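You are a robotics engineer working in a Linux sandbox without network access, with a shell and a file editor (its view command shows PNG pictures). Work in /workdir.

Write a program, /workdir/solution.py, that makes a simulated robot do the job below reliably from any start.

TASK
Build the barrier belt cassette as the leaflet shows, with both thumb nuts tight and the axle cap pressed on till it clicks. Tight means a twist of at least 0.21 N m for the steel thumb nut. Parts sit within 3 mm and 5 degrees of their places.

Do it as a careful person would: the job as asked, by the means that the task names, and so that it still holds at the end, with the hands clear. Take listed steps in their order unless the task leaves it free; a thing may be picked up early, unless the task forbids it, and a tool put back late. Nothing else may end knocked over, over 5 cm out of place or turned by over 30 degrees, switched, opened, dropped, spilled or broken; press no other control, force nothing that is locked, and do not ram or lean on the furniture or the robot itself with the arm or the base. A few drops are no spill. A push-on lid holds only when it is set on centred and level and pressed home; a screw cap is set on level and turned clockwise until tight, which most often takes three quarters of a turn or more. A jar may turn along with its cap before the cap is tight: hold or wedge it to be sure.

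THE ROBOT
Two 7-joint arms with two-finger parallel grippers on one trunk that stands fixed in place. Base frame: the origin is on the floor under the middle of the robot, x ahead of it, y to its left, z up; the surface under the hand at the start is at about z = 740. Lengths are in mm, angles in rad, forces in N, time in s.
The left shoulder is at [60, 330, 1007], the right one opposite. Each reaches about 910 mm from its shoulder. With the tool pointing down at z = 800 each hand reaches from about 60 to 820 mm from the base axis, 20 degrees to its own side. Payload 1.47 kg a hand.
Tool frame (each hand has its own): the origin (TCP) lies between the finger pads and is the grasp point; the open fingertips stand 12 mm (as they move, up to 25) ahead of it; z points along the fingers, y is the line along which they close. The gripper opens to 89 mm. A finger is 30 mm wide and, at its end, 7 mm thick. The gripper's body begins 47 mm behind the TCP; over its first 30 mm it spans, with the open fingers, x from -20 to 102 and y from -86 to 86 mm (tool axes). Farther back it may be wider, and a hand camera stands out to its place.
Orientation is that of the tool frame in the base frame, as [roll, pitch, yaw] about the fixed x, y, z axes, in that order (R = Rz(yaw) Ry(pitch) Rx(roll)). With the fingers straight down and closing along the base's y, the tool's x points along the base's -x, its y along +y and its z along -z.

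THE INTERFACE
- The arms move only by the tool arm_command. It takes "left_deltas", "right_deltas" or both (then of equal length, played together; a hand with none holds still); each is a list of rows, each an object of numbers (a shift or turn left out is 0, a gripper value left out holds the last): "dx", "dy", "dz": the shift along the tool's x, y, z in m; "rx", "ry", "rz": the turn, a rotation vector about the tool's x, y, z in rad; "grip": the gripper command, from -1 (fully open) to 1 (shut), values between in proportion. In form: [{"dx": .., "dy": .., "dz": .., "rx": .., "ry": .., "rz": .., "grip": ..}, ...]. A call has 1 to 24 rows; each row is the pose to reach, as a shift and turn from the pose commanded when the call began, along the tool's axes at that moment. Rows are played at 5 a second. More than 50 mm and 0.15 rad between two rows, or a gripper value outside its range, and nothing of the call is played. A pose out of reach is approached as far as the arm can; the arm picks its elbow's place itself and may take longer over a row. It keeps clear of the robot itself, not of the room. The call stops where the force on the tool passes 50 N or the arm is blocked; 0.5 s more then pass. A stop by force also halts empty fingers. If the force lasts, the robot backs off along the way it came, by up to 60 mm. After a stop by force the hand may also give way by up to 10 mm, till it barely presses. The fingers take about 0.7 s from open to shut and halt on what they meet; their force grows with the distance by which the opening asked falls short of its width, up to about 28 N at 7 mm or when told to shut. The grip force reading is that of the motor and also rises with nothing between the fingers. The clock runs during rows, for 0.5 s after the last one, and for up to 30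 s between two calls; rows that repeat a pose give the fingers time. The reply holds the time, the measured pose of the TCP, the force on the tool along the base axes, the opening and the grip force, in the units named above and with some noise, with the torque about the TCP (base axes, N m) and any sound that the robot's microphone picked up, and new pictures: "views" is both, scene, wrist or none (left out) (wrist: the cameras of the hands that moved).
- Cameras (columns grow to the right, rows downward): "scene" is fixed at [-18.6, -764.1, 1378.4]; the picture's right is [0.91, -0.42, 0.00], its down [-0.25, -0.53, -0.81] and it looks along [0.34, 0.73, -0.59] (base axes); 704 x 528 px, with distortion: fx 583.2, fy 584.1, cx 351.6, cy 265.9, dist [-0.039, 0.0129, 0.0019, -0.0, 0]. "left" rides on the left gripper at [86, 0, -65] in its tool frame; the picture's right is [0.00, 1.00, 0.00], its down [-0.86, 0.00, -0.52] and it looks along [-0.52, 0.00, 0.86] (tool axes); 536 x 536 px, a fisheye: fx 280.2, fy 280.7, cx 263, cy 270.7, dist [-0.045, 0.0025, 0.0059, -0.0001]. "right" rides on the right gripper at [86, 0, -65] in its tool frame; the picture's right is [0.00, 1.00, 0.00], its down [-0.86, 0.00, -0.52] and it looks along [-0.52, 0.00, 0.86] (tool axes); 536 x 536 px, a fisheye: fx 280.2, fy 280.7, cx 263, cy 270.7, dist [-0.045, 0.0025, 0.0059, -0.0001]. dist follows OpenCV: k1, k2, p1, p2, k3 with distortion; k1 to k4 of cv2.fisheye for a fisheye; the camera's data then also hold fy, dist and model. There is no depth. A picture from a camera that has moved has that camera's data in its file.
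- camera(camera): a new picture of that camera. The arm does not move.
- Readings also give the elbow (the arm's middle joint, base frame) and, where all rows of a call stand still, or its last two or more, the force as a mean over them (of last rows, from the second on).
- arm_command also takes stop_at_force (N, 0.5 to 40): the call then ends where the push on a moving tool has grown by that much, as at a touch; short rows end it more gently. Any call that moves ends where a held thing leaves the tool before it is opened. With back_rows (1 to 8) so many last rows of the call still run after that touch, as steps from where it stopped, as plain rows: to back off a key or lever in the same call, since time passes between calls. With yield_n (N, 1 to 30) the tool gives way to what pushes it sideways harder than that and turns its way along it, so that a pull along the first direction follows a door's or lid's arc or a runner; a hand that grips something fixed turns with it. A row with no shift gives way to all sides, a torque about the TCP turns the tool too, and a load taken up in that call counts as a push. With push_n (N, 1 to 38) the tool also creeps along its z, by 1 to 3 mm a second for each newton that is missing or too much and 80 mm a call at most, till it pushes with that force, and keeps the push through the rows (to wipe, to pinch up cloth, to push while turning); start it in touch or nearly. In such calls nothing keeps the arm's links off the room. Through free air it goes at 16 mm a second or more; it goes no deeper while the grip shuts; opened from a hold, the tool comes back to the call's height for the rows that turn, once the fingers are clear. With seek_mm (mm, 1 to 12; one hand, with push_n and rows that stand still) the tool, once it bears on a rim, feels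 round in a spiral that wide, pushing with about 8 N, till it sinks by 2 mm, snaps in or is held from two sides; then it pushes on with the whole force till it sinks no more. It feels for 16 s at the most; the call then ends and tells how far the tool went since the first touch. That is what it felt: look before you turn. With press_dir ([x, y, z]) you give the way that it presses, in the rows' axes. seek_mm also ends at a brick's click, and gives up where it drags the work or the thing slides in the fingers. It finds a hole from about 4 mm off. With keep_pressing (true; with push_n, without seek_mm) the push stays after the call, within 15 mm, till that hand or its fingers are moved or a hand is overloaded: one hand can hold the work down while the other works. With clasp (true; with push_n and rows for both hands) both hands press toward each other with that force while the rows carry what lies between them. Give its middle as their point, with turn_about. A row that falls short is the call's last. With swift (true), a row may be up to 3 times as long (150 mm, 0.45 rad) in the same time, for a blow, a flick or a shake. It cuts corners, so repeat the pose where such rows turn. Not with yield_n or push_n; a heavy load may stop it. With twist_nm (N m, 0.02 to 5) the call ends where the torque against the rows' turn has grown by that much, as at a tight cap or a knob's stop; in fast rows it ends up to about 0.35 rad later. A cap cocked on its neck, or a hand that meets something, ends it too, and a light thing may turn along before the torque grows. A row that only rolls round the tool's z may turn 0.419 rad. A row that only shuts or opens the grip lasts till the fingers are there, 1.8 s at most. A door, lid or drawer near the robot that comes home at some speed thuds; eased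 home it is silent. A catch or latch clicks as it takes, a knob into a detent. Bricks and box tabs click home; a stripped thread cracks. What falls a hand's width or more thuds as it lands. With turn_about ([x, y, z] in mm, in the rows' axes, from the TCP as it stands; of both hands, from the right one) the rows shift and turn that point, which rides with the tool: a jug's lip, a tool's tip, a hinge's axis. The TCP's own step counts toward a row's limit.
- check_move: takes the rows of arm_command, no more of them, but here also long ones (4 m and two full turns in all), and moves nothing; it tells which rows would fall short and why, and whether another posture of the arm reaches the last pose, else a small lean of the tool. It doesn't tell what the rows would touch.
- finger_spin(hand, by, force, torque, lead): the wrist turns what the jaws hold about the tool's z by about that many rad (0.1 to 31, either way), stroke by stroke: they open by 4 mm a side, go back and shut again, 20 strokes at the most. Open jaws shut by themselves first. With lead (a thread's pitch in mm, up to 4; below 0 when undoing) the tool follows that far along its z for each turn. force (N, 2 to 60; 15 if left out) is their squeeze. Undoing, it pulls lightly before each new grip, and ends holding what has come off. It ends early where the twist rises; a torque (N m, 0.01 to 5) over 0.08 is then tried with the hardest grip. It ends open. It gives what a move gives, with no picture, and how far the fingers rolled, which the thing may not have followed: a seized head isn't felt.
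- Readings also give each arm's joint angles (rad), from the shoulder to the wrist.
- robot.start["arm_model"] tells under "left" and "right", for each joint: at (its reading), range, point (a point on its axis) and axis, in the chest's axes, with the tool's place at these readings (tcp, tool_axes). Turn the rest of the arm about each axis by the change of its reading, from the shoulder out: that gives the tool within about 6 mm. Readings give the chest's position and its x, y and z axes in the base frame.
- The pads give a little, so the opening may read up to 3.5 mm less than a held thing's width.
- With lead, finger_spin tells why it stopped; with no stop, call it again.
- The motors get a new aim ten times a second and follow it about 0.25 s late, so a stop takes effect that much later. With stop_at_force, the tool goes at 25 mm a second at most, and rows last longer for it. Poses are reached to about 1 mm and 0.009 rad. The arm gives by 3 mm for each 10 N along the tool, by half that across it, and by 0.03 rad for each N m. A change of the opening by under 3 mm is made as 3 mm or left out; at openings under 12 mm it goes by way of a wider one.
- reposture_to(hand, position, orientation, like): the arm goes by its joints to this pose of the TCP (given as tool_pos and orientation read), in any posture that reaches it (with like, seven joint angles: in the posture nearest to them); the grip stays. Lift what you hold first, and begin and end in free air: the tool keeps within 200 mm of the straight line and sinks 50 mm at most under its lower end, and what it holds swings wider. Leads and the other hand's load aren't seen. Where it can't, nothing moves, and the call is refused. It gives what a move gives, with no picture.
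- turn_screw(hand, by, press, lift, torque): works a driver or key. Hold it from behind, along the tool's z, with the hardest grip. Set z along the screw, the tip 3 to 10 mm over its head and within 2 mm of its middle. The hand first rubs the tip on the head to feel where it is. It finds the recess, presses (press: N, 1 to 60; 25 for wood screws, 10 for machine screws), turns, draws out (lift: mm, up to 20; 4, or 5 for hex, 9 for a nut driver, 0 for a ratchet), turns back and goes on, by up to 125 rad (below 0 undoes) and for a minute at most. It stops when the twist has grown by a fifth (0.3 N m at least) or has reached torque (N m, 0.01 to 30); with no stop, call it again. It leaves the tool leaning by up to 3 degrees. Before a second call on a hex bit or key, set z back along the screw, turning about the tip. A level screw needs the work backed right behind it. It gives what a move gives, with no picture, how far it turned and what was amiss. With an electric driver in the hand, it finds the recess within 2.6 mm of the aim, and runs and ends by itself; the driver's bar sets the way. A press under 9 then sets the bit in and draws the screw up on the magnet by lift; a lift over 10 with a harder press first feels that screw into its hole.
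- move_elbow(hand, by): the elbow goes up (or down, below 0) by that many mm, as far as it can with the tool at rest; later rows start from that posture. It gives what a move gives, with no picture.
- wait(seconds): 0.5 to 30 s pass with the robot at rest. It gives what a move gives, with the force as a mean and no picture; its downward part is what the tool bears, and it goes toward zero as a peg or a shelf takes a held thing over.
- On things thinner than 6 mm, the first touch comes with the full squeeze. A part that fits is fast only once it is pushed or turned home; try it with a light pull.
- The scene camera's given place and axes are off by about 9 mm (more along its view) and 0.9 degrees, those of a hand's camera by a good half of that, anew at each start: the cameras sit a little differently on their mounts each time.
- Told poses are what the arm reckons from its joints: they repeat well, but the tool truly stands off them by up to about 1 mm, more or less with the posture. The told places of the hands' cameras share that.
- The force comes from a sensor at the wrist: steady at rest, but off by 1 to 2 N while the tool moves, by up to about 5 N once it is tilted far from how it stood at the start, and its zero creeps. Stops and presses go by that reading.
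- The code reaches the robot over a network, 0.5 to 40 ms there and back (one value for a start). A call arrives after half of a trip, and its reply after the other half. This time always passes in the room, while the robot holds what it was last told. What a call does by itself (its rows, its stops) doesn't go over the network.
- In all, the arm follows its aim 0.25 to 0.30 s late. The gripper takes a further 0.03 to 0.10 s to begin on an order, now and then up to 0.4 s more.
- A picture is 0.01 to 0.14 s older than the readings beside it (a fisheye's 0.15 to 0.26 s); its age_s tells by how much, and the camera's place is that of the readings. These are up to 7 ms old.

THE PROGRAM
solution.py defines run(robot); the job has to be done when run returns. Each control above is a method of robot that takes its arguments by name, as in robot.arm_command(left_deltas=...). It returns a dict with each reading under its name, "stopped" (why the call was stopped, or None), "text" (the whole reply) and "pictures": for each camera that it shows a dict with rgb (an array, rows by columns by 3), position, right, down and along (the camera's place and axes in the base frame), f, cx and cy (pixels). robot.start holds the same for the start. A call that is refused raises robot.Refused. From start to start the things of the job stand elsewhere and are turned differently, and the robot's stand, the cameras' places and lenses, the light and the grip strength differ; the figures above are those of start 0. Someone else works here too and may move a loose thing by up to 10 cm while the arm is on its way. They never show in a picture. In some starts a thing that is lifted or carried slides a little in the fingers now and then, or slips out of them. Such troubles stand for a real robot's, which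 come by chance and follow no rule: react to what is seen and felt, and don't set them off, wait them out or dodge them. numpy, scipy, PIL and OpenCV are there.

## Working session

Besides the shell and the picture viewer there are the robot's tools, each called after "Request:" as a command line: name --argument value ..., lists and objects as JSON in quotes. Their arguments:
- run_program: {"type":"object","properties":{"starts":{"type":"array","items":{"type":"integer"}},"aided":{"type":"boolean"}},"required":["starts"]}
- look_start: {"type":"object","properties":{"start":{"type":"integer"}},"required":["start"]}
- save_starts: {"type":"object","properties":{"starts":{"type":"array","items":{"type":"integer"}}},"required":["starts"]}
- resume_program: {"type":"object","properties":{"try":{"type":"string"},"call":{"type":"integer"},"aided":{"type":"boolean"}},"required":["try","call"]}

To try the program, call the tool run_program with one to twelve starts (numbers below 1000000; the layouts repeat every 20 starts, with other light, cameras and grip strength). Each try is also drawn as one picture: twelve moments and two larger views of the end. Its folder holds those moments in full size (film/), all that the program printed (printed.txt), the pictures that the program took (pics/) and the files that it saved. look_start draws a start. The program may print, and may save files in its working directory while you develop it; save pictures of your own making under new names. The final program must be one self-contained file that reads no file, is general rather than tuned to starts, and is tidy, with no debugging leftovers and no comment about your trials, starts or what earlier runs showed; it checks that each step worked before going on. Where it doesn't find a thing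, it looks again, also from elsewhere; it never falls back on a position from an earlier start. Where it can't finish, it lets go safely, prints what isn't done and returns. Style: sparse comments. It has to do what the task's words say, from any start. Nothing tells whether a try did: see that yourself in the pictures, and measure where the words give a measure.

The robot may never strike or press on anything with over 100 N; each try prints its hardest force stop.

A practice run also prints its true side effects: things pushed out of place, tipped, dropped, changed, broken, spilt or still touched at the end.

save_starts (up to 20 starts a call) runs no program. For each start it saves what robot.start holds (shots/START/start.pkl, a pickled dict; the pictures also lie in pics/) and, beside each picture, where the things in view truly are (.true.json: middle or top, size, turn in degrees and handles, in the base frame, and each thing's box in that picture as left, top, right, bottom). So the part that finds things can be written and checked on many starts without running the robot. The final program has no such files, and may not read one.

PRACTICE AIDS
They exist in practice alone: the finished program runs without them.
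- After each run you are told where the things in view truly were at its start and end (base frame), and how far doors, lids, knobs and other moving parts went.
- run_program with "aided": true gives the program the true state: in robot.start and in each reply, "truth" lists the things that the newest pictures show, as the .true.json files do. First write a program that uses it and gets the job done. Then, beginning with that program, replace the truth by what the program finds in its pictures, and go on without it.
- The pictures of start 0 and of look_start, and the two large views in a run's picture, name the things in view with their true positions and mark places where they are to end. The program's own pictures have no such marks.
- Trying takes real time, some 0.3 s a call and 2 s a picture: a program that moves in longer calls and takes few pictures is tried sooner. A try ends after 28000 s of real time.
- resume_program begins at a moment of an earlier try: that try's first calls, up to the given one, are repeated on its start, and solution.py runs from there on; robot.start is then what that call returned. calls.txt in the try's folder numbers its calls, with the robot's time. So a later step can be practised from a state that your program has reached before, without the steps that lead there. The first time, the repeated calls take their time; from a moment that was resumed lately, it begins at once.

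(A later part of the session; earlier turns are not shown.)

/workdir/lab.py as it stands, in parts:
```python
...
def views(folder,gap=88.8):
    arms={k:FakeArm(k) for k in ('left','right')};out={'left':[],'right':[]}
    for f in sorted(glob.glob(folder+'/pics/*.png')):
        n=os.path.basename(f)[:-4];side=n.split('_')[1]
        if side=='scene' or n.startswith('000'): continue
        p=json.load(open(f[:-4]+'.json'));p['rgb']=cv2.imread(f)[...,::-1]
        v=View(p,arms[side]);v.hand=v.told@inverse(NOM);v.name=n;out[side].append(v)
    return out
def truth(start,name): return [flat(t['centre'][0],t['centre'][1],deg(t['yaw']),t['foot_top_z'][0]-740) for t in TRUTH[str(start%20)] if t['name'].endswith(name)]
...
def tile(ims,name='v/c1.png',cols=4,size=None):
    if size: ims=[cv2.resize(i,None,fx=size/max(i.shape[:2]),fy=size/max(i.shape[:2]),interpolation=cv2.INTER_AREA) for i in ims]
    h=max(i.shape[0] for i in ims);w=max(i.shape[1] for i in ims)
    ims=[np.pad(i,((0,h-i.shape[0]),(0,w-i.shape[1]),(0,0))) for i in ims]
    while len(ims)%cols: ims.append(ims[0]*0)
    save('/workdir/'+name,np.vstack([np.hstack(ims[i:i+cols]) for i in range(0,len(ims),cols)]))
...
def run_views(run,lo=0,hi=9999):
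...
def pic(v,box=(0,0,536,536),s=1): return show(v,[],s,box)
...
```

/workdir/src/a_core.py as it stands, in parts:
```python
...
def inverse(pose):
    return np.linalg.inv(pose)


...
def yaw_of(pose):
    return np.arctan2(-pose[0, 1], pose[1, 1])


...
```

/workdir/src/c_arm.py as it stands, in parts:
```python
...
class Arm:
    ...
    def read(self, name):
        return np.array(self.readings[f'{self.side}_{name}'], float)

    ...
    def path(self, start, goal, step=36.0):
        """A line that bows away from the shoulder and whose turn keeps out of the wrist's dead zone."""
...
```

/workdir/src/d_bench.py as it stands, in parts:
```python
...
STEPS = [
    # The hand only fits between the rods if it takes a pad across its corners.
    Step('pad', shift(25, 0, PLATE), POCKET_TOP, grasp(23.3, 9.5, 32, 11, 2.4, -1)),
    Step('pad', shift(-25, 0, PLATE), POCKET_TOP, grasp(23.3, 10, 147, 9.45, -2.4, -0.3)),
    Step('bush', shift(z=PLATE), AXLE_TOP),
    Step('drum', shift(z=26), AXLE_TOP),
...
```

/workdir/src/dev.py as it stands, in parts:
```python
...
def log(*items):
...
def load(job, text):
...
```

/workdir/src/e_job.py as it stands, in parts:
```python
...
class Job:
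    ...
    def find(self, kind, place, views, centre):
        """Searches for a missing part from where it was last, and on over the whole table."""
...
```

```bash
cd /workdir && awk -F'[][]' '$2>=82 && $2<=260' runs/025_start19/log.txt | cut -c1-190 | grep -v "^\[[0-9]*\]     true"; ./tr 025_start0 0 200 | head -5;  ./tr 025_start10 0 200 | head -5; ./tr 025_start1 0 200 | head -5
```

```text
[82]   base (452.9 -49.4 -0.1 @88.5) 0.77 (452.9 -49.4 -0.1 @88.5) 0.77
[82]   seated (-0.3 0.5 -0.2 @-0.3) 0.79 0.99
[82]   room 17.69
[82] 1 pad [-25.   0.] right (346.5 -111.9 0.0 @6.7) 131.20
[87]   follow (346.5 -111.9 -0.0 @6.4) 1.00 1.00
[90]   follow (346.6 -112.5 0.1 @6.1) 1.00 1.00
[92]   gripped 23.20 [-0.3  0.1  0.5]
[97]   held [ 0.32  0.13  0.    0.01  0.   -0.27] [0.54]
[97]   base (452.9 -49.1 -0.1 @88.4) 0.76 (452.9 -49.0 -0.0 @88.4) 0.80
[104]   seat [-0.33 -0.09 -0.1  -0.16 -0.11  0.01] [0.69]
[105]   tap 0 0 1.20 15.70 0.03 F [ 0.56 -1.2  -4.83]
[108]   seat [ 0.01 -0.16  0.02 -0.16 -0.13  0.02] [0.71]
[109]   tap 0 0 1.20 15.79 -0.00 F [-1.32  0.04 -4.49]
[112]   seat [-0.08  0.12  0.01 -0.22 -0.05 -0.04] [0.72]
[113]   tap 0.60 0 1.20 15.58 0.02 F [ 0.21 -0.49 -3.95]
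[116]   seat [-0.11  0.17 -0.09 -0.18 -0.12  0.04] [0.7]
[117]   tap -0.60 0 1.20 15.75 0.00 F [ 1.78  1.51 -2.58]
[120]   seat [ 0.18  0.01  0.11 -0.16 -0.1  -0.04] [0.68]
[121]   tap 0 0.60 1.20 15.67 -0.07 F [-0.77 -0.23 -3.59]
[124]   seat [ 0.06 -0.2  -0.04 -0.17 -0.11  0.02] [0.7]
[125]   tap 0 -0.60 1.20 15.52 0.05 F [-0.13  1.18 -2.91]
[128]   seat [-0.01  0.    0.06 -0.2  -0.1  -0.  ] [0.69]
[129]   tap 1.20 0 1.20 15.96 0.12 F [-1.74  0.59 -5.17]
[132]   seat [-0.01  0.13 -0.12 -0.24 -0.05 -0.02] [0.71]
[133]   tap -1.20 0 1.20 15.36 -0.01 F [ 1.14  1.6  -2.78]
[136]   seat [-0.14  0.05 -0.04 -0.2  -0.05 -0.01] [0.7]
[137]   tap 0.64 0.64 1.20 15.33 -0.01 F [-1.09 -1.27 -4.82]
[140]   seat [-0.03  0.07 -0.11 -0.14 -0.15  0.08] [0.72]
[141]   tap -0.64 0.64 1.20 15.40 -0.05 F [-0.21 -0.36 -3.1 ]
[144]   seat [ 0.15 -0.07  0.34 -0.18 -0.07 -0.05] [0.66]
[145]   tap -0.64 -0.64 1.20 16.25 -0.02 F [-0.91 -0.43 -4.42]
[148]   seat [-0.25 -0.22 -0.11 -0.14 -0.13  0.04] [0.67]
[149]   tap 0.64 -0.64 1.20 15.00 -0.01 F [-0.41  1.33 -2.75]
[149]   trouble it does not go in (449.8 -76.4 49.3 @-124.7) 22.90 [-0.09  1.03 -3.01]
[154]   held [-1.4  -0.14 -0.01  0.01 -0.01 -0.15] [0.5]
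[154]   base (452.8 -49.0 -0.3 @88.4) 0.75 (452.8 -49.0 -0.2 @88.4) 0.77
[158]   trouble the way down is blocked (449.3 -75.8 54.2 @-125.1) 22.30 [-1.09 -0.33 -0.91]
[158]   TROUBLE the way down is blocked (449.3 -75.8 54.2 @-125.1) 22.30 [-1.  -0.8  0.7]
[162]   set down -15.33 (440.0 -520.0 0.0 @-0.0) (438.3 -517.6 34.7 @146.6)
[167]   touched 0.93 [-0.15  0.26 -0.32]
[187]   found pad [ 440.33 -519.9     6.75] up [-0.  0.  1.] 0.92 [ 0.98  1.    1.    1.    4.    1.   -0.53]
[187]   room 50.00
[187] 1 pad [-25.   0.] right (440.3 -519.9 0.0 @15.6) 276.40
[191]   follow (440.4 -519.9 0.0 @15.4) 1.00 1.00
[194]   follow (440.2 -520.3 0.0 @15.0) 1.00 1.00
[196]   gripped 23.20 [-0.2  0.3  0.6]
[201]   held [ 0.31  0.11  0.    0.01  0.   -0.2 ] [0.39]
[201]   base (452.9 -49.2 -0.1 @88.5) 0.75 (452.9 -49.2 -0.1 @88.5) 0.78
[208]   seat [-0.21 -0.08  0.06 -0.16 -0.12 -0.07] [0.68]
[209]   tap 0 0 1.20 16.00 -0.05 F [-0.48 -0.44 -3.85]
[212]   seat [-0.12 -0.11 -1.28 -0.24  0.03 -0.01] [0.7]
[213]   tap 0 0 1.20 17.19 -0.02 F [-1.71 -1.13 -7.75]
[216]   seat [ 0.2   0.12  1.27 -0.18 -0.09  0.04] [0.72]
[217]   tap 0.60 0 1.20 15.92 -0.01 F [-1.12 -0.56 -4.68]
[220]   seat [ 0.26 -0.23 -0.06 -0.21 -0.04 -0.04] [0.7]
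[221]   tap -0.60 0 1.20 16.47 0.01 F [-1.26 -0.94 -6.03]
[224]   seat [-0.37  0.19  0.14 -0.21 -0.01  0.01] [0.7]
[225]   tap 0 0.60 1.20 15.45 -0.01 F [ 0.75 -0.69 -2.75]
[228]   seat [ 0.24  0.07 -0.27 -0.15 -0.11  0.03] [0.73]
[229]   tap 0 -0.60 1.20 16.52 0.00 F [ 0.27 -0.57 -5.46]
[232]   seat [-0.17 -0.25  0.25 -0.21 -0.03 -0.02] [0.72]
[233]   tap 1.20 0 1.20 15.56 0.03 F [-1.7   0.55 -4.62]
[236]   seat [ 0.    0.19 -0.28 -0.18 -0.08  0.  ] [0.71]
[237]   tap -1.20 0 1.20 16.07 -0.01 F [ 1.64 -0.14 -4.4 ]
[238]   trouble it slipped (449.8 -76.7 53.5 @-124.3) 12.50 [-0.22  0.03 -0.04]
[238]   TROUBLE it slipped (449.8 -76.7 53.5 @-124.3) 12.50 [-0.1 -0.2  0. ]
[258]   base (452.9 -49.1 -0.5 @88.4) 0.79 (452.9 -49.1 -0.5 @88.3) 0.80
[258]   seated (-0.3 0.8 -3.0 @0.3) 0.50 0.79
[258]   seated (0.1 -0.2 -0.7 @0.3) 0.36 0.68
[258]   seated (1.2 -0.1 0.4 @0.4) 0.47 0.67
[258]   seated (-0.4 -1.1 -1.4 @0.3) 0.53 0.79
[258]   room 31.06
[258] 2 bush [0. 0.] right (450.7 -408.6 0.0 @60.0) 365.10
== runs/025_start0
[60]   TROUBLE it is no longer there (313.9 -428.7 53.0 @-149.7) 32.80 [-0.2  0.3  0.2]
[94]   found pad [ 400.66 -440.03    6.75] up [ 0. -0.  1.] 0.94 [ 1.    0.99  1.    1.    4.    1.   -0.77]
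[166]   DROP bush (463.7 -75.6 192.4 @-96.2) (-108.2 -76.4 191.8 @172.7)
[167]     > arm_command heard: thud
== runs/025_start10
[60]   TROUBLE it is no longer there (495.0 -69.4 52.3 @-42.3) 32.80 [-0.2 -0.2  0.3]
[94]   found pad [ 402.52 -105.32    6.75] up [0. 0. 1.] 0.94 [1.   0.99 1.   1.   4.   1.   0.3 ]
[168]   DROP bush (399.2 -72.2 192.2 @-111.5) (72.4 9.5 191.6 @-22.5)
[169]     > arm_command heard: thud
== runs/025_start1
[121]   TROUBLE it is no longer there (509.2 -245.6 53.2 @74.9) 33.90 [ 0.   0.1 -0.4]
[155]   found bush [ 576.65 -199.83    7.  ] up [-0. -0.  1.] 0.87 [ 0.93  0.89  1.    1.    4.    1.   -0.12]
[218]   DROP roller (352.8 109.2 253.7 @88.9) (130.8 -101.9 253.4 @-104.5)
[219]     > arm_command heard: thud
```

```bash
cd /workdir && cat lab.py | head -60; grep -h "held\|tap " runs/025_start{10,12,18}/log.txt | awk -F'[][]' '$2<125' | cut -c1-120; python3 - <<'E'
import numpy as np
for l in open('/workdir/runs/025_start19/truth.txt'):
    c,t=eval(l)
    if c in (82,97,104,108,148,201,208,236,240,258,270) or 256<c<262:
        print(c,[(x['name'],x['centre'],x['yaw'],x['tilt']) for x in t if 'pad' in x['name'] or 'base' in x['name']])
E
```

```text
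import glob,os,json,time,pickle
exec(''.join(open(f'/workdir/src/{n}.py').read() for n in ('a_core','b_shapes','b_vision','c_arm','d_bench','d_search')))
from geo import save
TRUTH=json.load(open('/workdir/truth20.json'))
NOM=shift(86,0,-65);NOM[:3,:3]=Rotation.from_matrix(np.array([[0,1,0],[-.8548,0,-.5189],[-.5189,0,.8548]]).T).as_matrix()
class FakeArm:
    def __init__(s,side): s.side=side;s.mount=np.eye(4);s.gap=88.8;s.pose=np.eye(4)
def views(folder,gap=88.8):
    arms={k:FakeArm(k) for k in ('left','right')};out={'left':[],'right':[]}
    for f in sorted(glob.glob(folder+'/pics/*.png')):
        n=os.path.basename(f)[:-4];side=n.split('_')[1]
        if side=='scene' or n.startswith('000'): continue
        p=json.load(open(f[:-4]+'.json'));p['rgb']=cv2.imread(f)[...,::-1]
        v=View(p,arms[side]);v.hand=v.told@inverse(NOM);v.name=n;out[side].append(v)
    return out
def truth(start,name): return [flat(t['centre'][0],t['centre'][1],deg(t['yaw']),t['foot_top_z'][0]-740) for t in TRUTH[str(start%20)] if t['name'].endswith(name)]
def show(v,things,s=3,box=None,pad=12):
    P=[]
    for shape,pose in things:
        e=shape.edges(carry(inverse(pose),v.eye[:3,3]));p=carry(pose,e[:,:3]);P.append(v.project(p[v.shows(p,things)]))
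    uv=np.vstack(P) if P else np.zeros((0,2))
    if box is None: box=np.r_[np.maximum(uv.min(0)-pad,0),np.minimum(uv.max(0)+pad,535)].astype(int)
    box=np.array(box)
    im=cv2.resize(v.image[box[1]:box[3],box[0]:box[2]].clip(0,255).astype(np.uint8),None,fx=s,fy=s,interpolation=cv2.INTER_CUBIC)
    for p in uv: cv2.circle(im,tuple(int(a) for a in ((p-box[:2]+.5)*s-.5)*16),16,(255,0,255),-1,cv2.LINE_AA,4)
    return im
def tile(ims,name='v/c1.png',cols=4,size=None):
    if size: ims=[cv2.resize(i,None,fx=size/max(i.shape[:2]),fy=size/max(i.shape[:2]),interpolation=cv2.INTER_AREA) for i in ims]
    h=max(i.shape[0] for i in ims);w=max(i.shape[1] for i in ims)
    ims=[np.pad(i,((0,h-i.shape[0]),(0,w-i.shape[1]),(0,0))) for i in ims]
    while len(ims)%cols: ims.append(ims[0]*0)
    save('/workdir/'+name,np.vstack([np.hstack(ims[i:i+cols]) for i in range(0,len(ims),cols)]))
np.set_printoptions(precision=2,suppress=True,linewidth=160)
def run_views(run,lo=0,hi=9999):
    folder=f'/workdir/runs/{run}' if os.path.isdir(f'/workdir/runs/{run}') else sorted(glob.glob(f'/workdir/runs/{run}*'))[0]
    meta=[eval(l) for l in open(folder+'/views.txt')]
    files=[f for f in sorted(glob.glob(folder+'/pics/*.png'),key=lambda f:int(os.path.basename(f).split('_')[0])) if not os.path.basename(f).startswith('000')][-len(meta):]
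    out={}
    for (call,side,gap,pose,mount),f in zip(meta,files):
        if not lo<=call<=hi: continue
        a=FakeArm(side);a.gap=gap;a.pose=np.array(pose);a.mount=np.array(mount)
        p=json.load(open(f[:-4]+'.json'));p['rgb']=cv2.imread(f)[...,::-1]
        try: out[call]=View(p,a)
        except Failed: print('no table',call)
    return out
def pic(v,box=(0,0,536,536),s=1): return show(v,[],s,box)
def built(n):
    b=SHAPES['base']
    for st in STEPS[:n]: b=b+SHAPES[st.kind].moved(st.seat)
    return b
def ringfit(vs,x,y,r,z,solid):
    sh=Shape([solid],[ring(r,z,24)])
    pl=lambda v: shift(x+v[0],y+v[1],v[2])@np.diag([1+v[3]/r,1+v[3]/r,1,1])
    val,sup=fit([Sighting(v,sh,pl) for v in vs],(2,2,2,1),(2,1.5,1.5,1.5))
    print('   r %.2f z %.2f at %.2f %.2f'%(r+val[3],z+val[2],x+val[0],y+val[1]),sup)
[109]   held [-0.32 -0.05  0.02  0.   -0.08  0.07] [1.]
[119]   tap 0 0 3.60 11.66 0.00 F [-0.12  0.03 -0.13]
[67]   held [-0.21  0.18  0.02 -0.   -0.08 -0.  ] [0.93]
[77]   tap 0 0 3.60 12.34 -0.01 F [ 0.64  0.12 -2.23]
[97]   held [-0.57  0.03  0.02 -0.   -0.08 -0.03] [0.93]
[105]   tap 0 0 1.20 14.98 -0.07 F [ 1.96 -1.23 -3.89]
[111]   tap 0 0 3.60 11.75 -0.04 F [ 0.41 -0.55 -1.17]
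[66]   held [-0.01 -0.19  0.03  0.   -0.08  0.06] [1.]
[76]   tap 0 0 3.60 11.52 -0.01 F [-0.07 -0.04 -0.11]
[97]   held [-0.08 -0.04  0.03  0.   -0.09  0.01] [0.97]
[107]   tap 0 0 3.60 11.92 0.02 F [-0.02  0.39 -1.31]
82 [('cassette base', [453.0, -49.0, 809.0], 89.0, 0), ('brake pad', [346.0, -113.0, 747.0], -174.0, 0), ('brake pad', [454.0, -24.0, 759.0], -92.0, 0)]
97 [('cassette base', [453.0, -49.0, 809.0], 89.0, 0), ('brake pad', [411.0, -113.0, 911.0], -84.0, 4), ('brake pad', [454.0, -24.0, 759.0], -92.0, 0)]
104 [('cassette base', [453.0, -49.0, 809.0], 89.0, 0), ('brake pad', [452.0, -74.0, 765.0], -83.0, 4), ('brake pad', [454.0, -24.0, 759.0], -92.0, 0)]
108 [('cassette base', [453.0, -49.0, 809.0], 89.0, 0), ('brake pad', [452.0, -76.0, 765.0], -82.0, 6), ('brake pad', [454.0, -24.0, 759.0], -92.0, 0)]
148 [('cassette base', [453.0, -49.0, 809.0], 88.0, 0), ('brake pad', [452.0, -75.0, 766.0], -80.0, 10), ('brake pad', [454.0, -24.0, 759.0], -92.0, 0)]
201 [('cassette base', [453.0, -49.0, 809.0], 88.0, 0), ('brake pad', [411.0, -113.0, 911.0], -80.0, 4), ('brake pad', [454.0, -24.0, 759.0], -92.0, 0)]
208 [('cassette base', [453.0, -49.0, 809.0], 88.0, 0), ('brake pad', [452.0, -75.0, 765.0], -79.0, 4), ('brake pad', [454.0, -24.0, 759.0], -92.0, 0)]
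236 [('cassette base', [453.0, -49.0, 809.0], 88.0, 0), ('brake pad', [451.0, -77.0, 766.0], -74.0, 8), ('brake pad', [454.0, -24.0, 759.0], -92.0, 0)]
240 [('cassette base', [453.0, -49.0, 809.0], 88.0, 0), ('brake pad', [450.0, -79.0, 766.0], -34.0, 18), ('brake pad', [454.0, -24.0, 759.0], -92.0, 0)]
258 [('cassette base', [453.0, -49.0, 809.0], 88.0, 0), ('brake pad', [449.0, -78.0, 762.0], -32.0, 17), ('brake pad', [454.0, -24.0, 759.0], -92.0, 0)]
```

```bash
cd /workdir && cat > t36.py <<'E'
from lab import *
vs=run_views('025_start19',88,205)
print(list(vs))
v2=run_views('025_start18',88,100)
ims=[pic(vs[c],(200,330,330,460),3) for c in (90,97,194,201)]+[pic(v2[c],(200,330,330,460),3) for c in (90,97)]
tile(ims,cols=3)
E
python3 t36.py; awk '$1>=86 && $1<=97' runs/025_start19/trace.txt | cut -c1-150; python3 - <<'E'
import pickle,glob,numpy as np
seen={}
for f in sorted(glob.glob('/workdir/runs/0[12]*/state00.pkl')):
    k=int(f.split('start')[1].split('/')[0])%20
    s=pickle.load(open(f,'rb'))
    seen[k]=(len(s['things']),['%s(%d,%d) %d'%(t[0],*t[1][:2,3],r) for t in s['things'] for r in [min(np.hypot(t[1][0,3]-60,t[1][1,3]-y) for y in (-330,330))] if r>600])
for k in sorted(seen): print(k,seen[k])
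E
python3 - <<'E'
import glob,re
for r in sorted(glob.glob('/workdir/runs/0[12]*')):
    try: L=open(r+'/log.txt').read().split('\n')
    except: continue
    out=[];on=False
    for l in L:
        m=re.match(r'\[\d+\] (\d+) (\w+) ',l)
        if m: on=m.group(2)=='pad'; 
        if on and ' held ' in l: out.append('| '+l.split('] [')[-1][:-1])
        if on and ' tap ' in l: out.append('t')
        if on and 'seated' in l: out.append('S'+' '.join(l.split()[-2:]))
    if out and r[-14:]>'/018': print(r.split('/')[-1],' '.join(out).replace('t t','tt').replace('t t','tt'))
E
```

```text
[90, 97, 104, 108, 112, 116, 120, 124, 128, 132, 136, 140, 144, 148, 154, 160, 165, 169, 178, 181, 184, 187, 191, 194, 201]
86 right arm_command t136.0 [ 344.1 -109.2  210. ] gap 32.8 F [0.1 0.3 0.3] T [-0.02  0.01  0.01] [ 0.61 -0.37  0.13  2.47 -0.14  1.02  1.27]
87 right camera t136.0 [ 344.1 -109.2  210. ] gap 32.8 F [0.1 0.3 0.3] T [-0.02  0.01  0.01] [ 0.61 -0.37  0.13  2.47 -0.14  1.02  1.27]
88 right arm_command t143.2 [ 342.7 -109.7   52.5] gap 32.8 F [-0.1  0.3  0. ] T [-0.03 -0.03  0.01] [ 0.54 -0.02  0.17  2.66 -0.35  0.5   1.48]
89 right arm_command t144.0 [ 342.8 -109.6   52.7] gap 32.8 F [0.  0.3 0. ] T [-0.03 -0.01  0.01] [ 0.54 -0.02  0.17  2.66 -0.35  0.5   1.48]
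90 right camera t144.0 [ 342.8 -109.6   52.7] gap 32.8 F [0.  0.3 0. ] T [-0.03 -0.01  0.01] [ 0.54 -0.02  0.17  2.66 -0.35  0.5   1.48]
91 right arm_command t146.1 [ 343.6 -110.    34.5] gap 32.8 F [-0.3  0.2  0.4] T [-0.01 -0.04  0.01] [ 0.53  0.04  0.17  2.66 -0.42  0.45  1.54]
92 right arm_command t147.3 [ 343.6 -110.    34.5] gap 23.2 F [-0.3  0.1  0.5] T [-0.01 -0.04  0.01] [ 0.53  0.04  0.17  2.66 -0.42  0.45  1.54]
93 right arm_command t148.7 [ 343.2 -109.3   64.8] gap 23.2 F [0.1 0.1 0.1] T [ 0.02  0.   -0.01] [ 0.54 -0.06  0.18  2.65 -0.31  0.54  1.45]
94 right arm_command t150.2 [ 343.7 -109.5  199.8] gap 22.9 F [ 0.   0.1 -0.2] T [ 0.   -0.02  0.01] [ 0.57 -0.36  0.17  2.49 -0.13  0.99  1.27]
95 right arm_command t153.2 [ 408.2 -115.2  199. ] gap 22.9 F [-0.2  0.3  0.2] T [-0.02 -0.02  0.  ] [ 0.8  -0.29 -0.25  2.47 -0.07  0.79 -0.35]
96 right arm_command t154.0 [ 408.2 -115.1  199. ] gap 22.9 F [-0.1  0.3  0.2] T [-0.02 -0.01  0.  ] [ 0.8  -0.29 -0.25  2.47 -0.07  0.79 -0.35]
97 right camera t154.0 [ 408.2 -115.1  199. ] gap 22.9 F [-0.1  0.3  0.2] T [-0.02 -0.01  0.  ] [ 0.8  -0.29 -0.25  2.47 -0.07  0.79 -0.35]
0 (19, [])
1 (19, [])
2 (19, [])
3 (19, ['spool(671,-238) 618'])
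4 (18, [])
5 (19, [])
6 (18, [])
7 (19, [])
8 (19, ['drum(621,62) 621', 'lid(682,290) 623', 'bush(618,-64) 618'])
9 (19, [])
10 (19, [])
11 (19, ['pad(661,-187) 618', 'spool(649,-120) 626', 'nut(659,66) 654'])
12 (19, ['nut(591,23) 613', 'bush(677,-24) 688'])
13 (19, ['nut(708,255) 652'])
14 (19, [])
15 (19, ['pad(718,-379) 660', 'cap(770,-244) 715'])
16 (19, [])
17 (19, ['nut(668,110) 647'])
18 (19, [])
19 (19, [])
011_start0 | 0.57 | 0.25 S0.68 1.00
014_start1 | [56]   held [-0.24 -0.71  0.44  0.03 -0.2   0.95] 0.6
014_start10 | [56]   held [-0.35 -0.14  0.86 -0.   -0.37  0.15] 0.5 S0.92 1.00
014_start2 | [56]   held [-0.44  0.55  0.31 -0.03 -0.1   0.98] 0.5 S0.79 1.00 | [86]   held [-0.38  0.48  0.45 -0.03 -0.16  0.65] 0.5
014_start4 | [56]   held [-0.52  0.64  0.62 -0.03 -0.27 -0.5 ] 0.6 S0.82 1.00 | [80]   held [ 0.3   1.19  0.62 -0.09  0.11 -0.6 ] 0.6 S0.85 1.00
017_start1 | 0.76 ttttt S0.70 1.00 | 0.43 ttt S0.72 1.00
017_start10 | 0.64 ttt S0.85 1.00 | 0.69 ttttttttttttttttttttttt | 0.69 tttttttttttttttttttttt | 0.67
017_start2 | 0.5 ttt S0.86 1.00 | 0.71 ttt S0.71 1.00
017_start3 | 0.37 ttt S0.69 1.00 | 0.37 | 0.37 | 0.36
017_start5 | 0.71 ttttttt S0.56 1.00 | 0.69 ttt S0.69 1.00
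017_start6 | 0.57 tttttt S0.69 1.00 | 0.47 tttttttttttt S0.89 1.00
017_start8 | 0.86 ttt S0.79 1.00 | 0.69 ttt S0.85 1.00
017_start9 | 0.56 tttttttttttttt S0.85 1.00 | 0.66 tt S0.74 1.00
018_start10 | 0.54 ttt S0.69 1.00 | 0.46 ttt S0.77 1.00
018_start11 | 0.63 ttt S0.85 1.00 | 0.53 ttt S0.84 1.00
018_start12 | 0.46 ttt S0.88 0.99 | 0.39 tttttttttttt | 0.39 tttttttttttttttt | 0.39 tttttttttttt
018_start13 | 0.51 ttttt S0.86 1.00 | 0.51 tttttt S0.92 1.00
018_start14 | 0.35 ttt S0.73 1.00 | 0.31 ttt S0.72 1.00
018_start15 | 0.5 ttt S0.96 1.00 | 0.47 ttt S0.85 1.00
018_start16 | 0.29 ttttttttttt S0.72 1.00 | 0.37 ttt S0.89 1.00
018_start3 | 0.38 ttt S0.72 1.00 | 0.42 ttt S0.82 0.99
018_start4 | 0.47 ttt S0.86 1.00 | 0.6 tttt S0.64 1.00
018_start7 | 0.62 ttt S0.89 0.99 | 0.46 ttt S0.87 1.00
019_start11 | 1. ttt S0.72 1.00 | 0.93 ttt S0.78 1.00
019_start12 | 0.93 ttt S0.70 1.00 | 0.93 ttt S0.59 0.99
019_start16 | 0.86 tttt S0.72 1.00
019_start18 | 0.97 ttt S0.78 1.00 | 1. tttttt S0.77 1.00
019_start19 | 0.66 ttt S0.87 1.00 | 0.97 ttt S0.50 1.00
019_start24 | 1. ttt S0.63 1.00 | 1. ttt S0.78 1.00
019_start4 | 0.93 ttt S0.78 1.00 | [96]     > arm_command heard: thud stopped in row 5 (left hand): the held thing leftthe too | 1. tttttttttttt | 0.46 tt | [189]     > arm_command stopped in row 3 (right hand): the held thing leftthe too t
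019_start44 | 1. ttt S0.66 1.00 | 0.9 ttt S0.81 1.00
019_start7 | 1. | [69]     > arm_command stopped in row 19 (right hand): the held thing leftthe too | 1. ttt S0.80 1.00
019_start9 | 1. ttt S0.97 0.98 | 1. ttt S0.72 1.00
021_start12 | 1. ttt S0.87 1.00 | 0.83 ttt S0.66 0.99
021_start14 | 1. ttt S0.50 1.00 | 0.93 ttt S0.56 1.00
021_start17 | 0.86 ttt S0.75 1.00 | 1. ttt S0.93 1.00
021_start18 | 0.93 ttt S0.94 0.99 | 1. ttt S0.77 1.00
021_start2 | 0.93 ttt S0.66 1.00 | 1. ttt S0.69 1.00
021_start20 | 0.9 ttt S0.75 1.00 | 1. ttttttt S0.69 1.00
021_start21 | 1. ttt S0.59 0.98 | 1. ttt S0.77 1.00
021_start9 | 1. ttt S1.00 1.00 | 0.55 tttttttttttt | 0.46 tttttttttttt | [206]     > arm_command stopped in row 3 (right hand): the held thing leftthe too t
022_start14 | 1. t S0.56 1.00 | 0.97 tt S0.66 1.00
022_start17 | 0.89 t S0.78 1.00 | 1. t S0.55 1.00
022_start2 | 0.9 t S0.69 1.00 | 1. t S0.72 1.00
022_start20 | 0.86 t S0.69 1.00 | 1. | 1. tttt S0.78 1.00
022_start21 | 1. t S0.50 0.99 S0.89 0.00 S0.91 0.00 | 1. t S0.78 1.00
022_start3 | 0.97 t S0.57 1.00 | 0.83 t S0.82 0.98 S0.82 0.99 S0.59 0.94 S0.50 0.98
022_start4 | 1. t S0.78 1.00 | 1. t S0.73 1.00
022_start9 | 1. t S1.00 1.00 | 0.9 t S0.78 0.99
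025_start0 | 1. t S0.88 0.99 | 1. t S0.69 1.00
025_start1 | 0.97 t S0.59 1.00 | 1. t S0.69 1.00
025_start10 S0.92 0.00 S0.69 0.00 S1.00 0.00 S0.90 0.00 | 1. t S0.80 1.00 | 0.97 t S0.50 1.00
025_start12 | 0.93 t S1.00 1.00 | 0.93 tt S0.66 0.99
025_start13 S0.84 0.00 S0.77 0.00 S0.82 0.00 S0.91 0.00 S0.89 0.00 S0.91 0.00 S0.83 0.00 S0.67 0.00 S0.72 0.00 S0.81 0.00 S0.78 0.00 S0.36 0.00 S0.91 0.00 S0.78 0.00 S0.89 0.00 S0.86 0.00 S0.75 0.00 S0.36 0.00 S0.78 0.00 S0.66 0.00 S0.78 0.00 S0.80 0.00 S0.83 0.00 S0.78 0.00 S0.75 0.00 S0.94 0.00 S0.83 0.00 S0.50 0.00 S0.91 0.00 S0.69 0.00 S0.83 0.00 S0.73 0.00 S0.75 0.00 S0.94 0.00 S0.88 0.00 S0.53 0.00 S0.91 0.00 S0.69 0.00 S0.83 0.00 S0.89 0.00 S0.62 0.00 S0.83 0.00 S0.83 0.00 S0.73 0.00 S0.82 0.00 S0.78 0.00 S0.94 0.00 S0.70 0.00 S0.79 0.00 S0.94 0.00 S0.83 0.00 S0.55 0.00 S0.60 0.00 S0.78 0.00 S0.65 0.00 S0.54 0.00 S0.72 0.00 S0.89 0.00 S0.88 0.00 S0.53 0.00 S0.91 0.00 S0.94 0.00 S0.89 0.00 S0.66 0.00 S0.58 0.00 S0.36 0.00 S0.78 0.00 S0.66 0.00 S0.84 0.00 S0.56 0.00 S0.78 0.00 S0.78 0.00 S0.69 0.00 S0.89 0.00 S0.78 0.00 S0.67 0.00 S0.91 0.00 S0.89 0.00 S1.00 0.00 S0.90 0.00 S0.62 0.00 S0.31 0.00 S0.83 0.00 S0.47 0.00 S0.84 0.00 S0.75 0.00 S0.83 0.00 S0.78 0.00
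025_start15 | 1. t S0.82 1.00 | 1. tt S0.72 1.00
025_start16 | 0.9 t S0.78 1.00 | 1. t S0.91 1.00
025_start18 | 1. t S0.75 1.00 | 0.97 t S0.88 1.00
025_start19 | 0.66 t S0.79 0.99 | 0.54 tttttttttttt | 0.5 | 0.39 tttttttt S0.50 0.79 S0.36 0.68 S0.47 0.67 S0.53 0.79
025_start5 | 0.97 t S0.94 1.00 S0.00 0.00 | 1. t S0.75 1.00
025_start6 | 0.86 t S0.69 1.00 S0.67 0.00 S0.72 0.00 S0.70 0.00 S0.33 0.00 | 1. t S0.89 1.00
025_start8 | 1. t S0.78 1.00 S0.76 0.00 S0.83 0.00 S0.75 0.00 S0.70 0.00 S0.72 0.00 S0.53 0.00 | 0.97 t S0.94 1.00
```

View /workdir/v/c1.png

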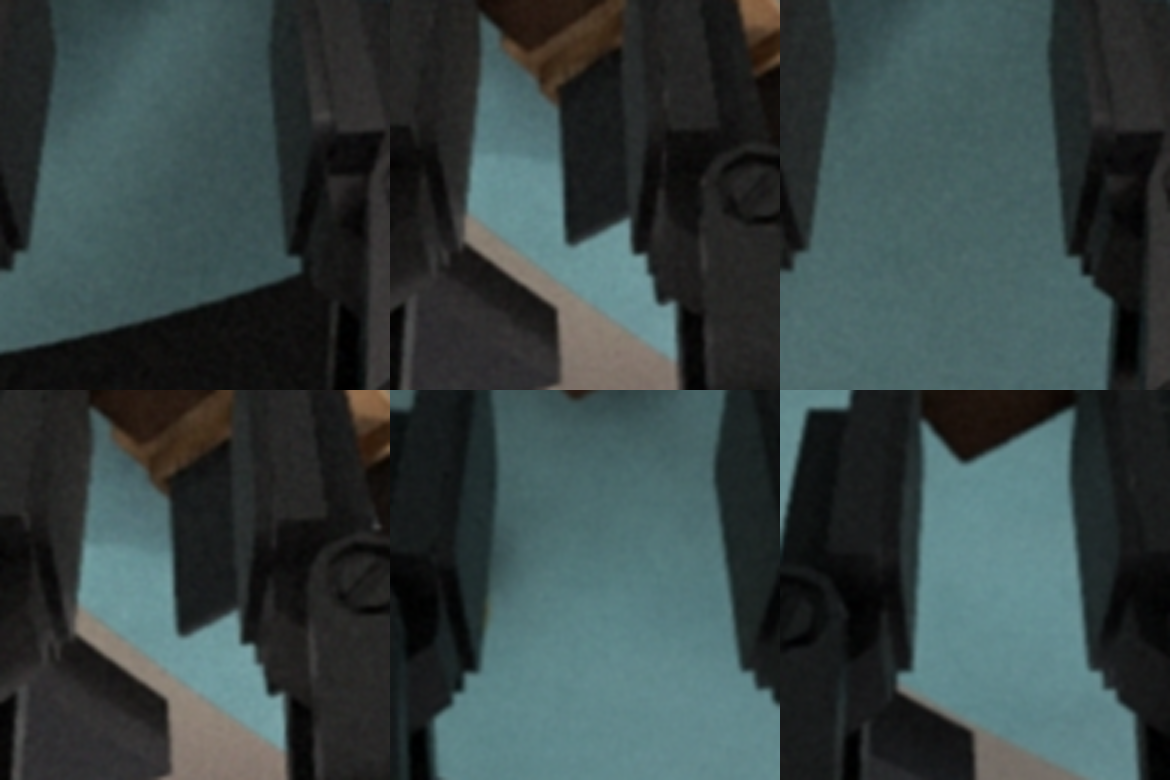

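```bash
cd /workdir && cat > t36.py <<'E'
from lab import *
import re
vs=run_views('025_start19',88,205)
v2=run_views('025_start18',88,100)
ims=[pic(vs[c],(200,240,330,370),3) for c in (90,97,194,201)]+[pic(v2[c],(200,240,330,370),3) for c in (90,97)]
tile(ims,cols=3)
for r in sorted(glob.glob('runs/02[1-5]*')):
    if not os.path.exists(r+'/truth.txt'): continue
    T=dict(eval(l) for l in open(r+'/truth.txt'))
    V={m[0]:m for m in map(eval,open(r+'/views.txt'))}
    on=None;out=[]
    for l in open(r+'/log.txt'):
        m=re.match(r'\[\d+\] (\d+) (\w+) (\S+)',l)
        if m: on=(0 if '[25' in l else 1 if '[-25' in l else None) if m.group(2)=='pad' else None; side=l.split('] ')[2].split()[0]; at=l[l.find('(')+1:l.find(')')]
        if on is not None and 'follow' in l: fc=int(l[1:l.find(']')]); est=float(l.split('@')[1].split(')')[0])
        if on is not None and ' held ' in l and '>' not in l:
            c=int(l[1:l.find(']')]);hand=np.array(V[c][3])
            p=[t for t in T[c] if 'pad' in t['name'] and t['centre'][2]>850]
            q=[t for t in T[fc] if 'pad' in t['name'] and np.hypot(*(np.array(t['centre'][:2])-np.array(V[fc][3])[:2,3]))<15]
            if not p: continue
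            held=hand@inverse(STEPS[on].hold.tool)
            tw=(p[0]['yaw']-np.degrees(yaw_of(held))+90)%180-90
            print(r[5:],c,'pad',on,side,at,'sup',l.split('] [')[-1][:-2],'twist %.0f tilt %d'%(tw,p[0]['tilt']),'yawerr',[round((est-t['yaw']+90)%180-90,1) for t in q],'gap',V[c][2])
E
python3 t36.py
```

```text
021_start12 67 pad 0 right 372.6 -402.8 0.0 @118.1 sup 1. twist -1 tilt 0 yawerr [0.5] gap 23.2
021_start12 98 pad 1 right 481.0 -123.4 0.0 @176.7 sup 0.83 twist 0 tilt 0 yawerr [-0.2] gap 23.2
021_start14 68 pad 1 right 295.1 -284.1 0.0 @-73.1 sup 1. twist 0 tilt 0 yawerr [-0.8] gap 23.1
021_start14 100 pad 0 left 324.1 -347.2 0.0 @112.7 sup 0.93 twist -0 tilt 0 yawerr [0.2] gap 23.1
021_start17 67 pad 1 right 417.6 -131.1 0.0 @143.5 sup 0.86 twist -1 tilt 1 yawerr [0.9] gap 23.0
021_start17 98 pad 0 right 329.6 -93.4 0.0 @44.6 sup 1. twist 0 tilt 0 yawerr [0.1] gap 23.0
021_start18 66 pad 0 left 474.5 116.5 0.0 @104.5 sup 0.93 twist 0 tilt 0 yawerr [-0.3] gap 23.2
021_start18 97 pad 1 left 379.4 -82.6 0.0 @77.8 sup 1. twist 1 tilt 0 yawerr [-0.6] gap 23.2
021_start2 67 pad 0 right 476.8 -194.2 0.0 @-87.3 sup 0.93 twist 0 tilt 0 yawerr [0.2] gap 23.0
021_start2 99 pad 1 right 310.0 -285.6 0.0 @125.6 sup 1. twist 1 tilt 0 yawerr [-0.1] gap 23.0
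021_start20 67 pad 0 right 314.9 -426.0 0.0 @177.6 sup 0.9 twist -0 tilt 0 yawerr [-0.2] gap 23.2
021_start20 98 pad 1 right 462.8 -429.7 0.0 @-70.9 sup 1. twist 1 tilt 0 yawerr [-1.0] gap 23.2
021_start21 68 pad 1 right 308.1 -381.9 0.0 @-19.1 sup 1. twist 0 tilt 0 yawerr [-0.3] gap 23.2
021_start21 99 pad 0 right 548.5 -133.6 0.0 @47.1 sup 1. twist 0 tilt 0 yawerr [0.1] gap 23.2
021_start9 66 pad 0 left 319.8 -46.0 0.0 @57.5 sup 1. twist -1 tilt 0 yawerr [0.8] gap 23.0
021_start9 99 pad 1 right 270.4 34.5 0.0 @-95.9 sup 0.55 twist 10 tilt 4 yawerr [0.1] gap 22.7
021_start9 157 pad 1 right 270.4 34.5 0.0 @-95.9 sup 0.46 twist 12 tilt 11 yawerr [0.1] gap 22.3
022_start14 68 pad 1 right 294.3 -284.1 0.0 @-74.3 sup 1. twist 1 tilt 0 yawerr [-0.9] gap 23.1
022_start14 99 pad 0 left 324.6 -347.3 0.0 @109.9 sup 0.97 twist 0 tilt 0 yawerr [0.0] gap 23.1Traceback (most recent call last):
  File "/workdir/t36.py", line 14, in <module>
    if m: on=(0 if '[25' in l else 1 if '[-25' in l else None) if m.group(2)=='pad' else None; side=l.split('] ')[2].split()[0]; at=l[l.find('(')+1:l.find(')')]
                                                                                                    ~~~~~~~~~~~~~^^^
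IndexError: list index out of range
```

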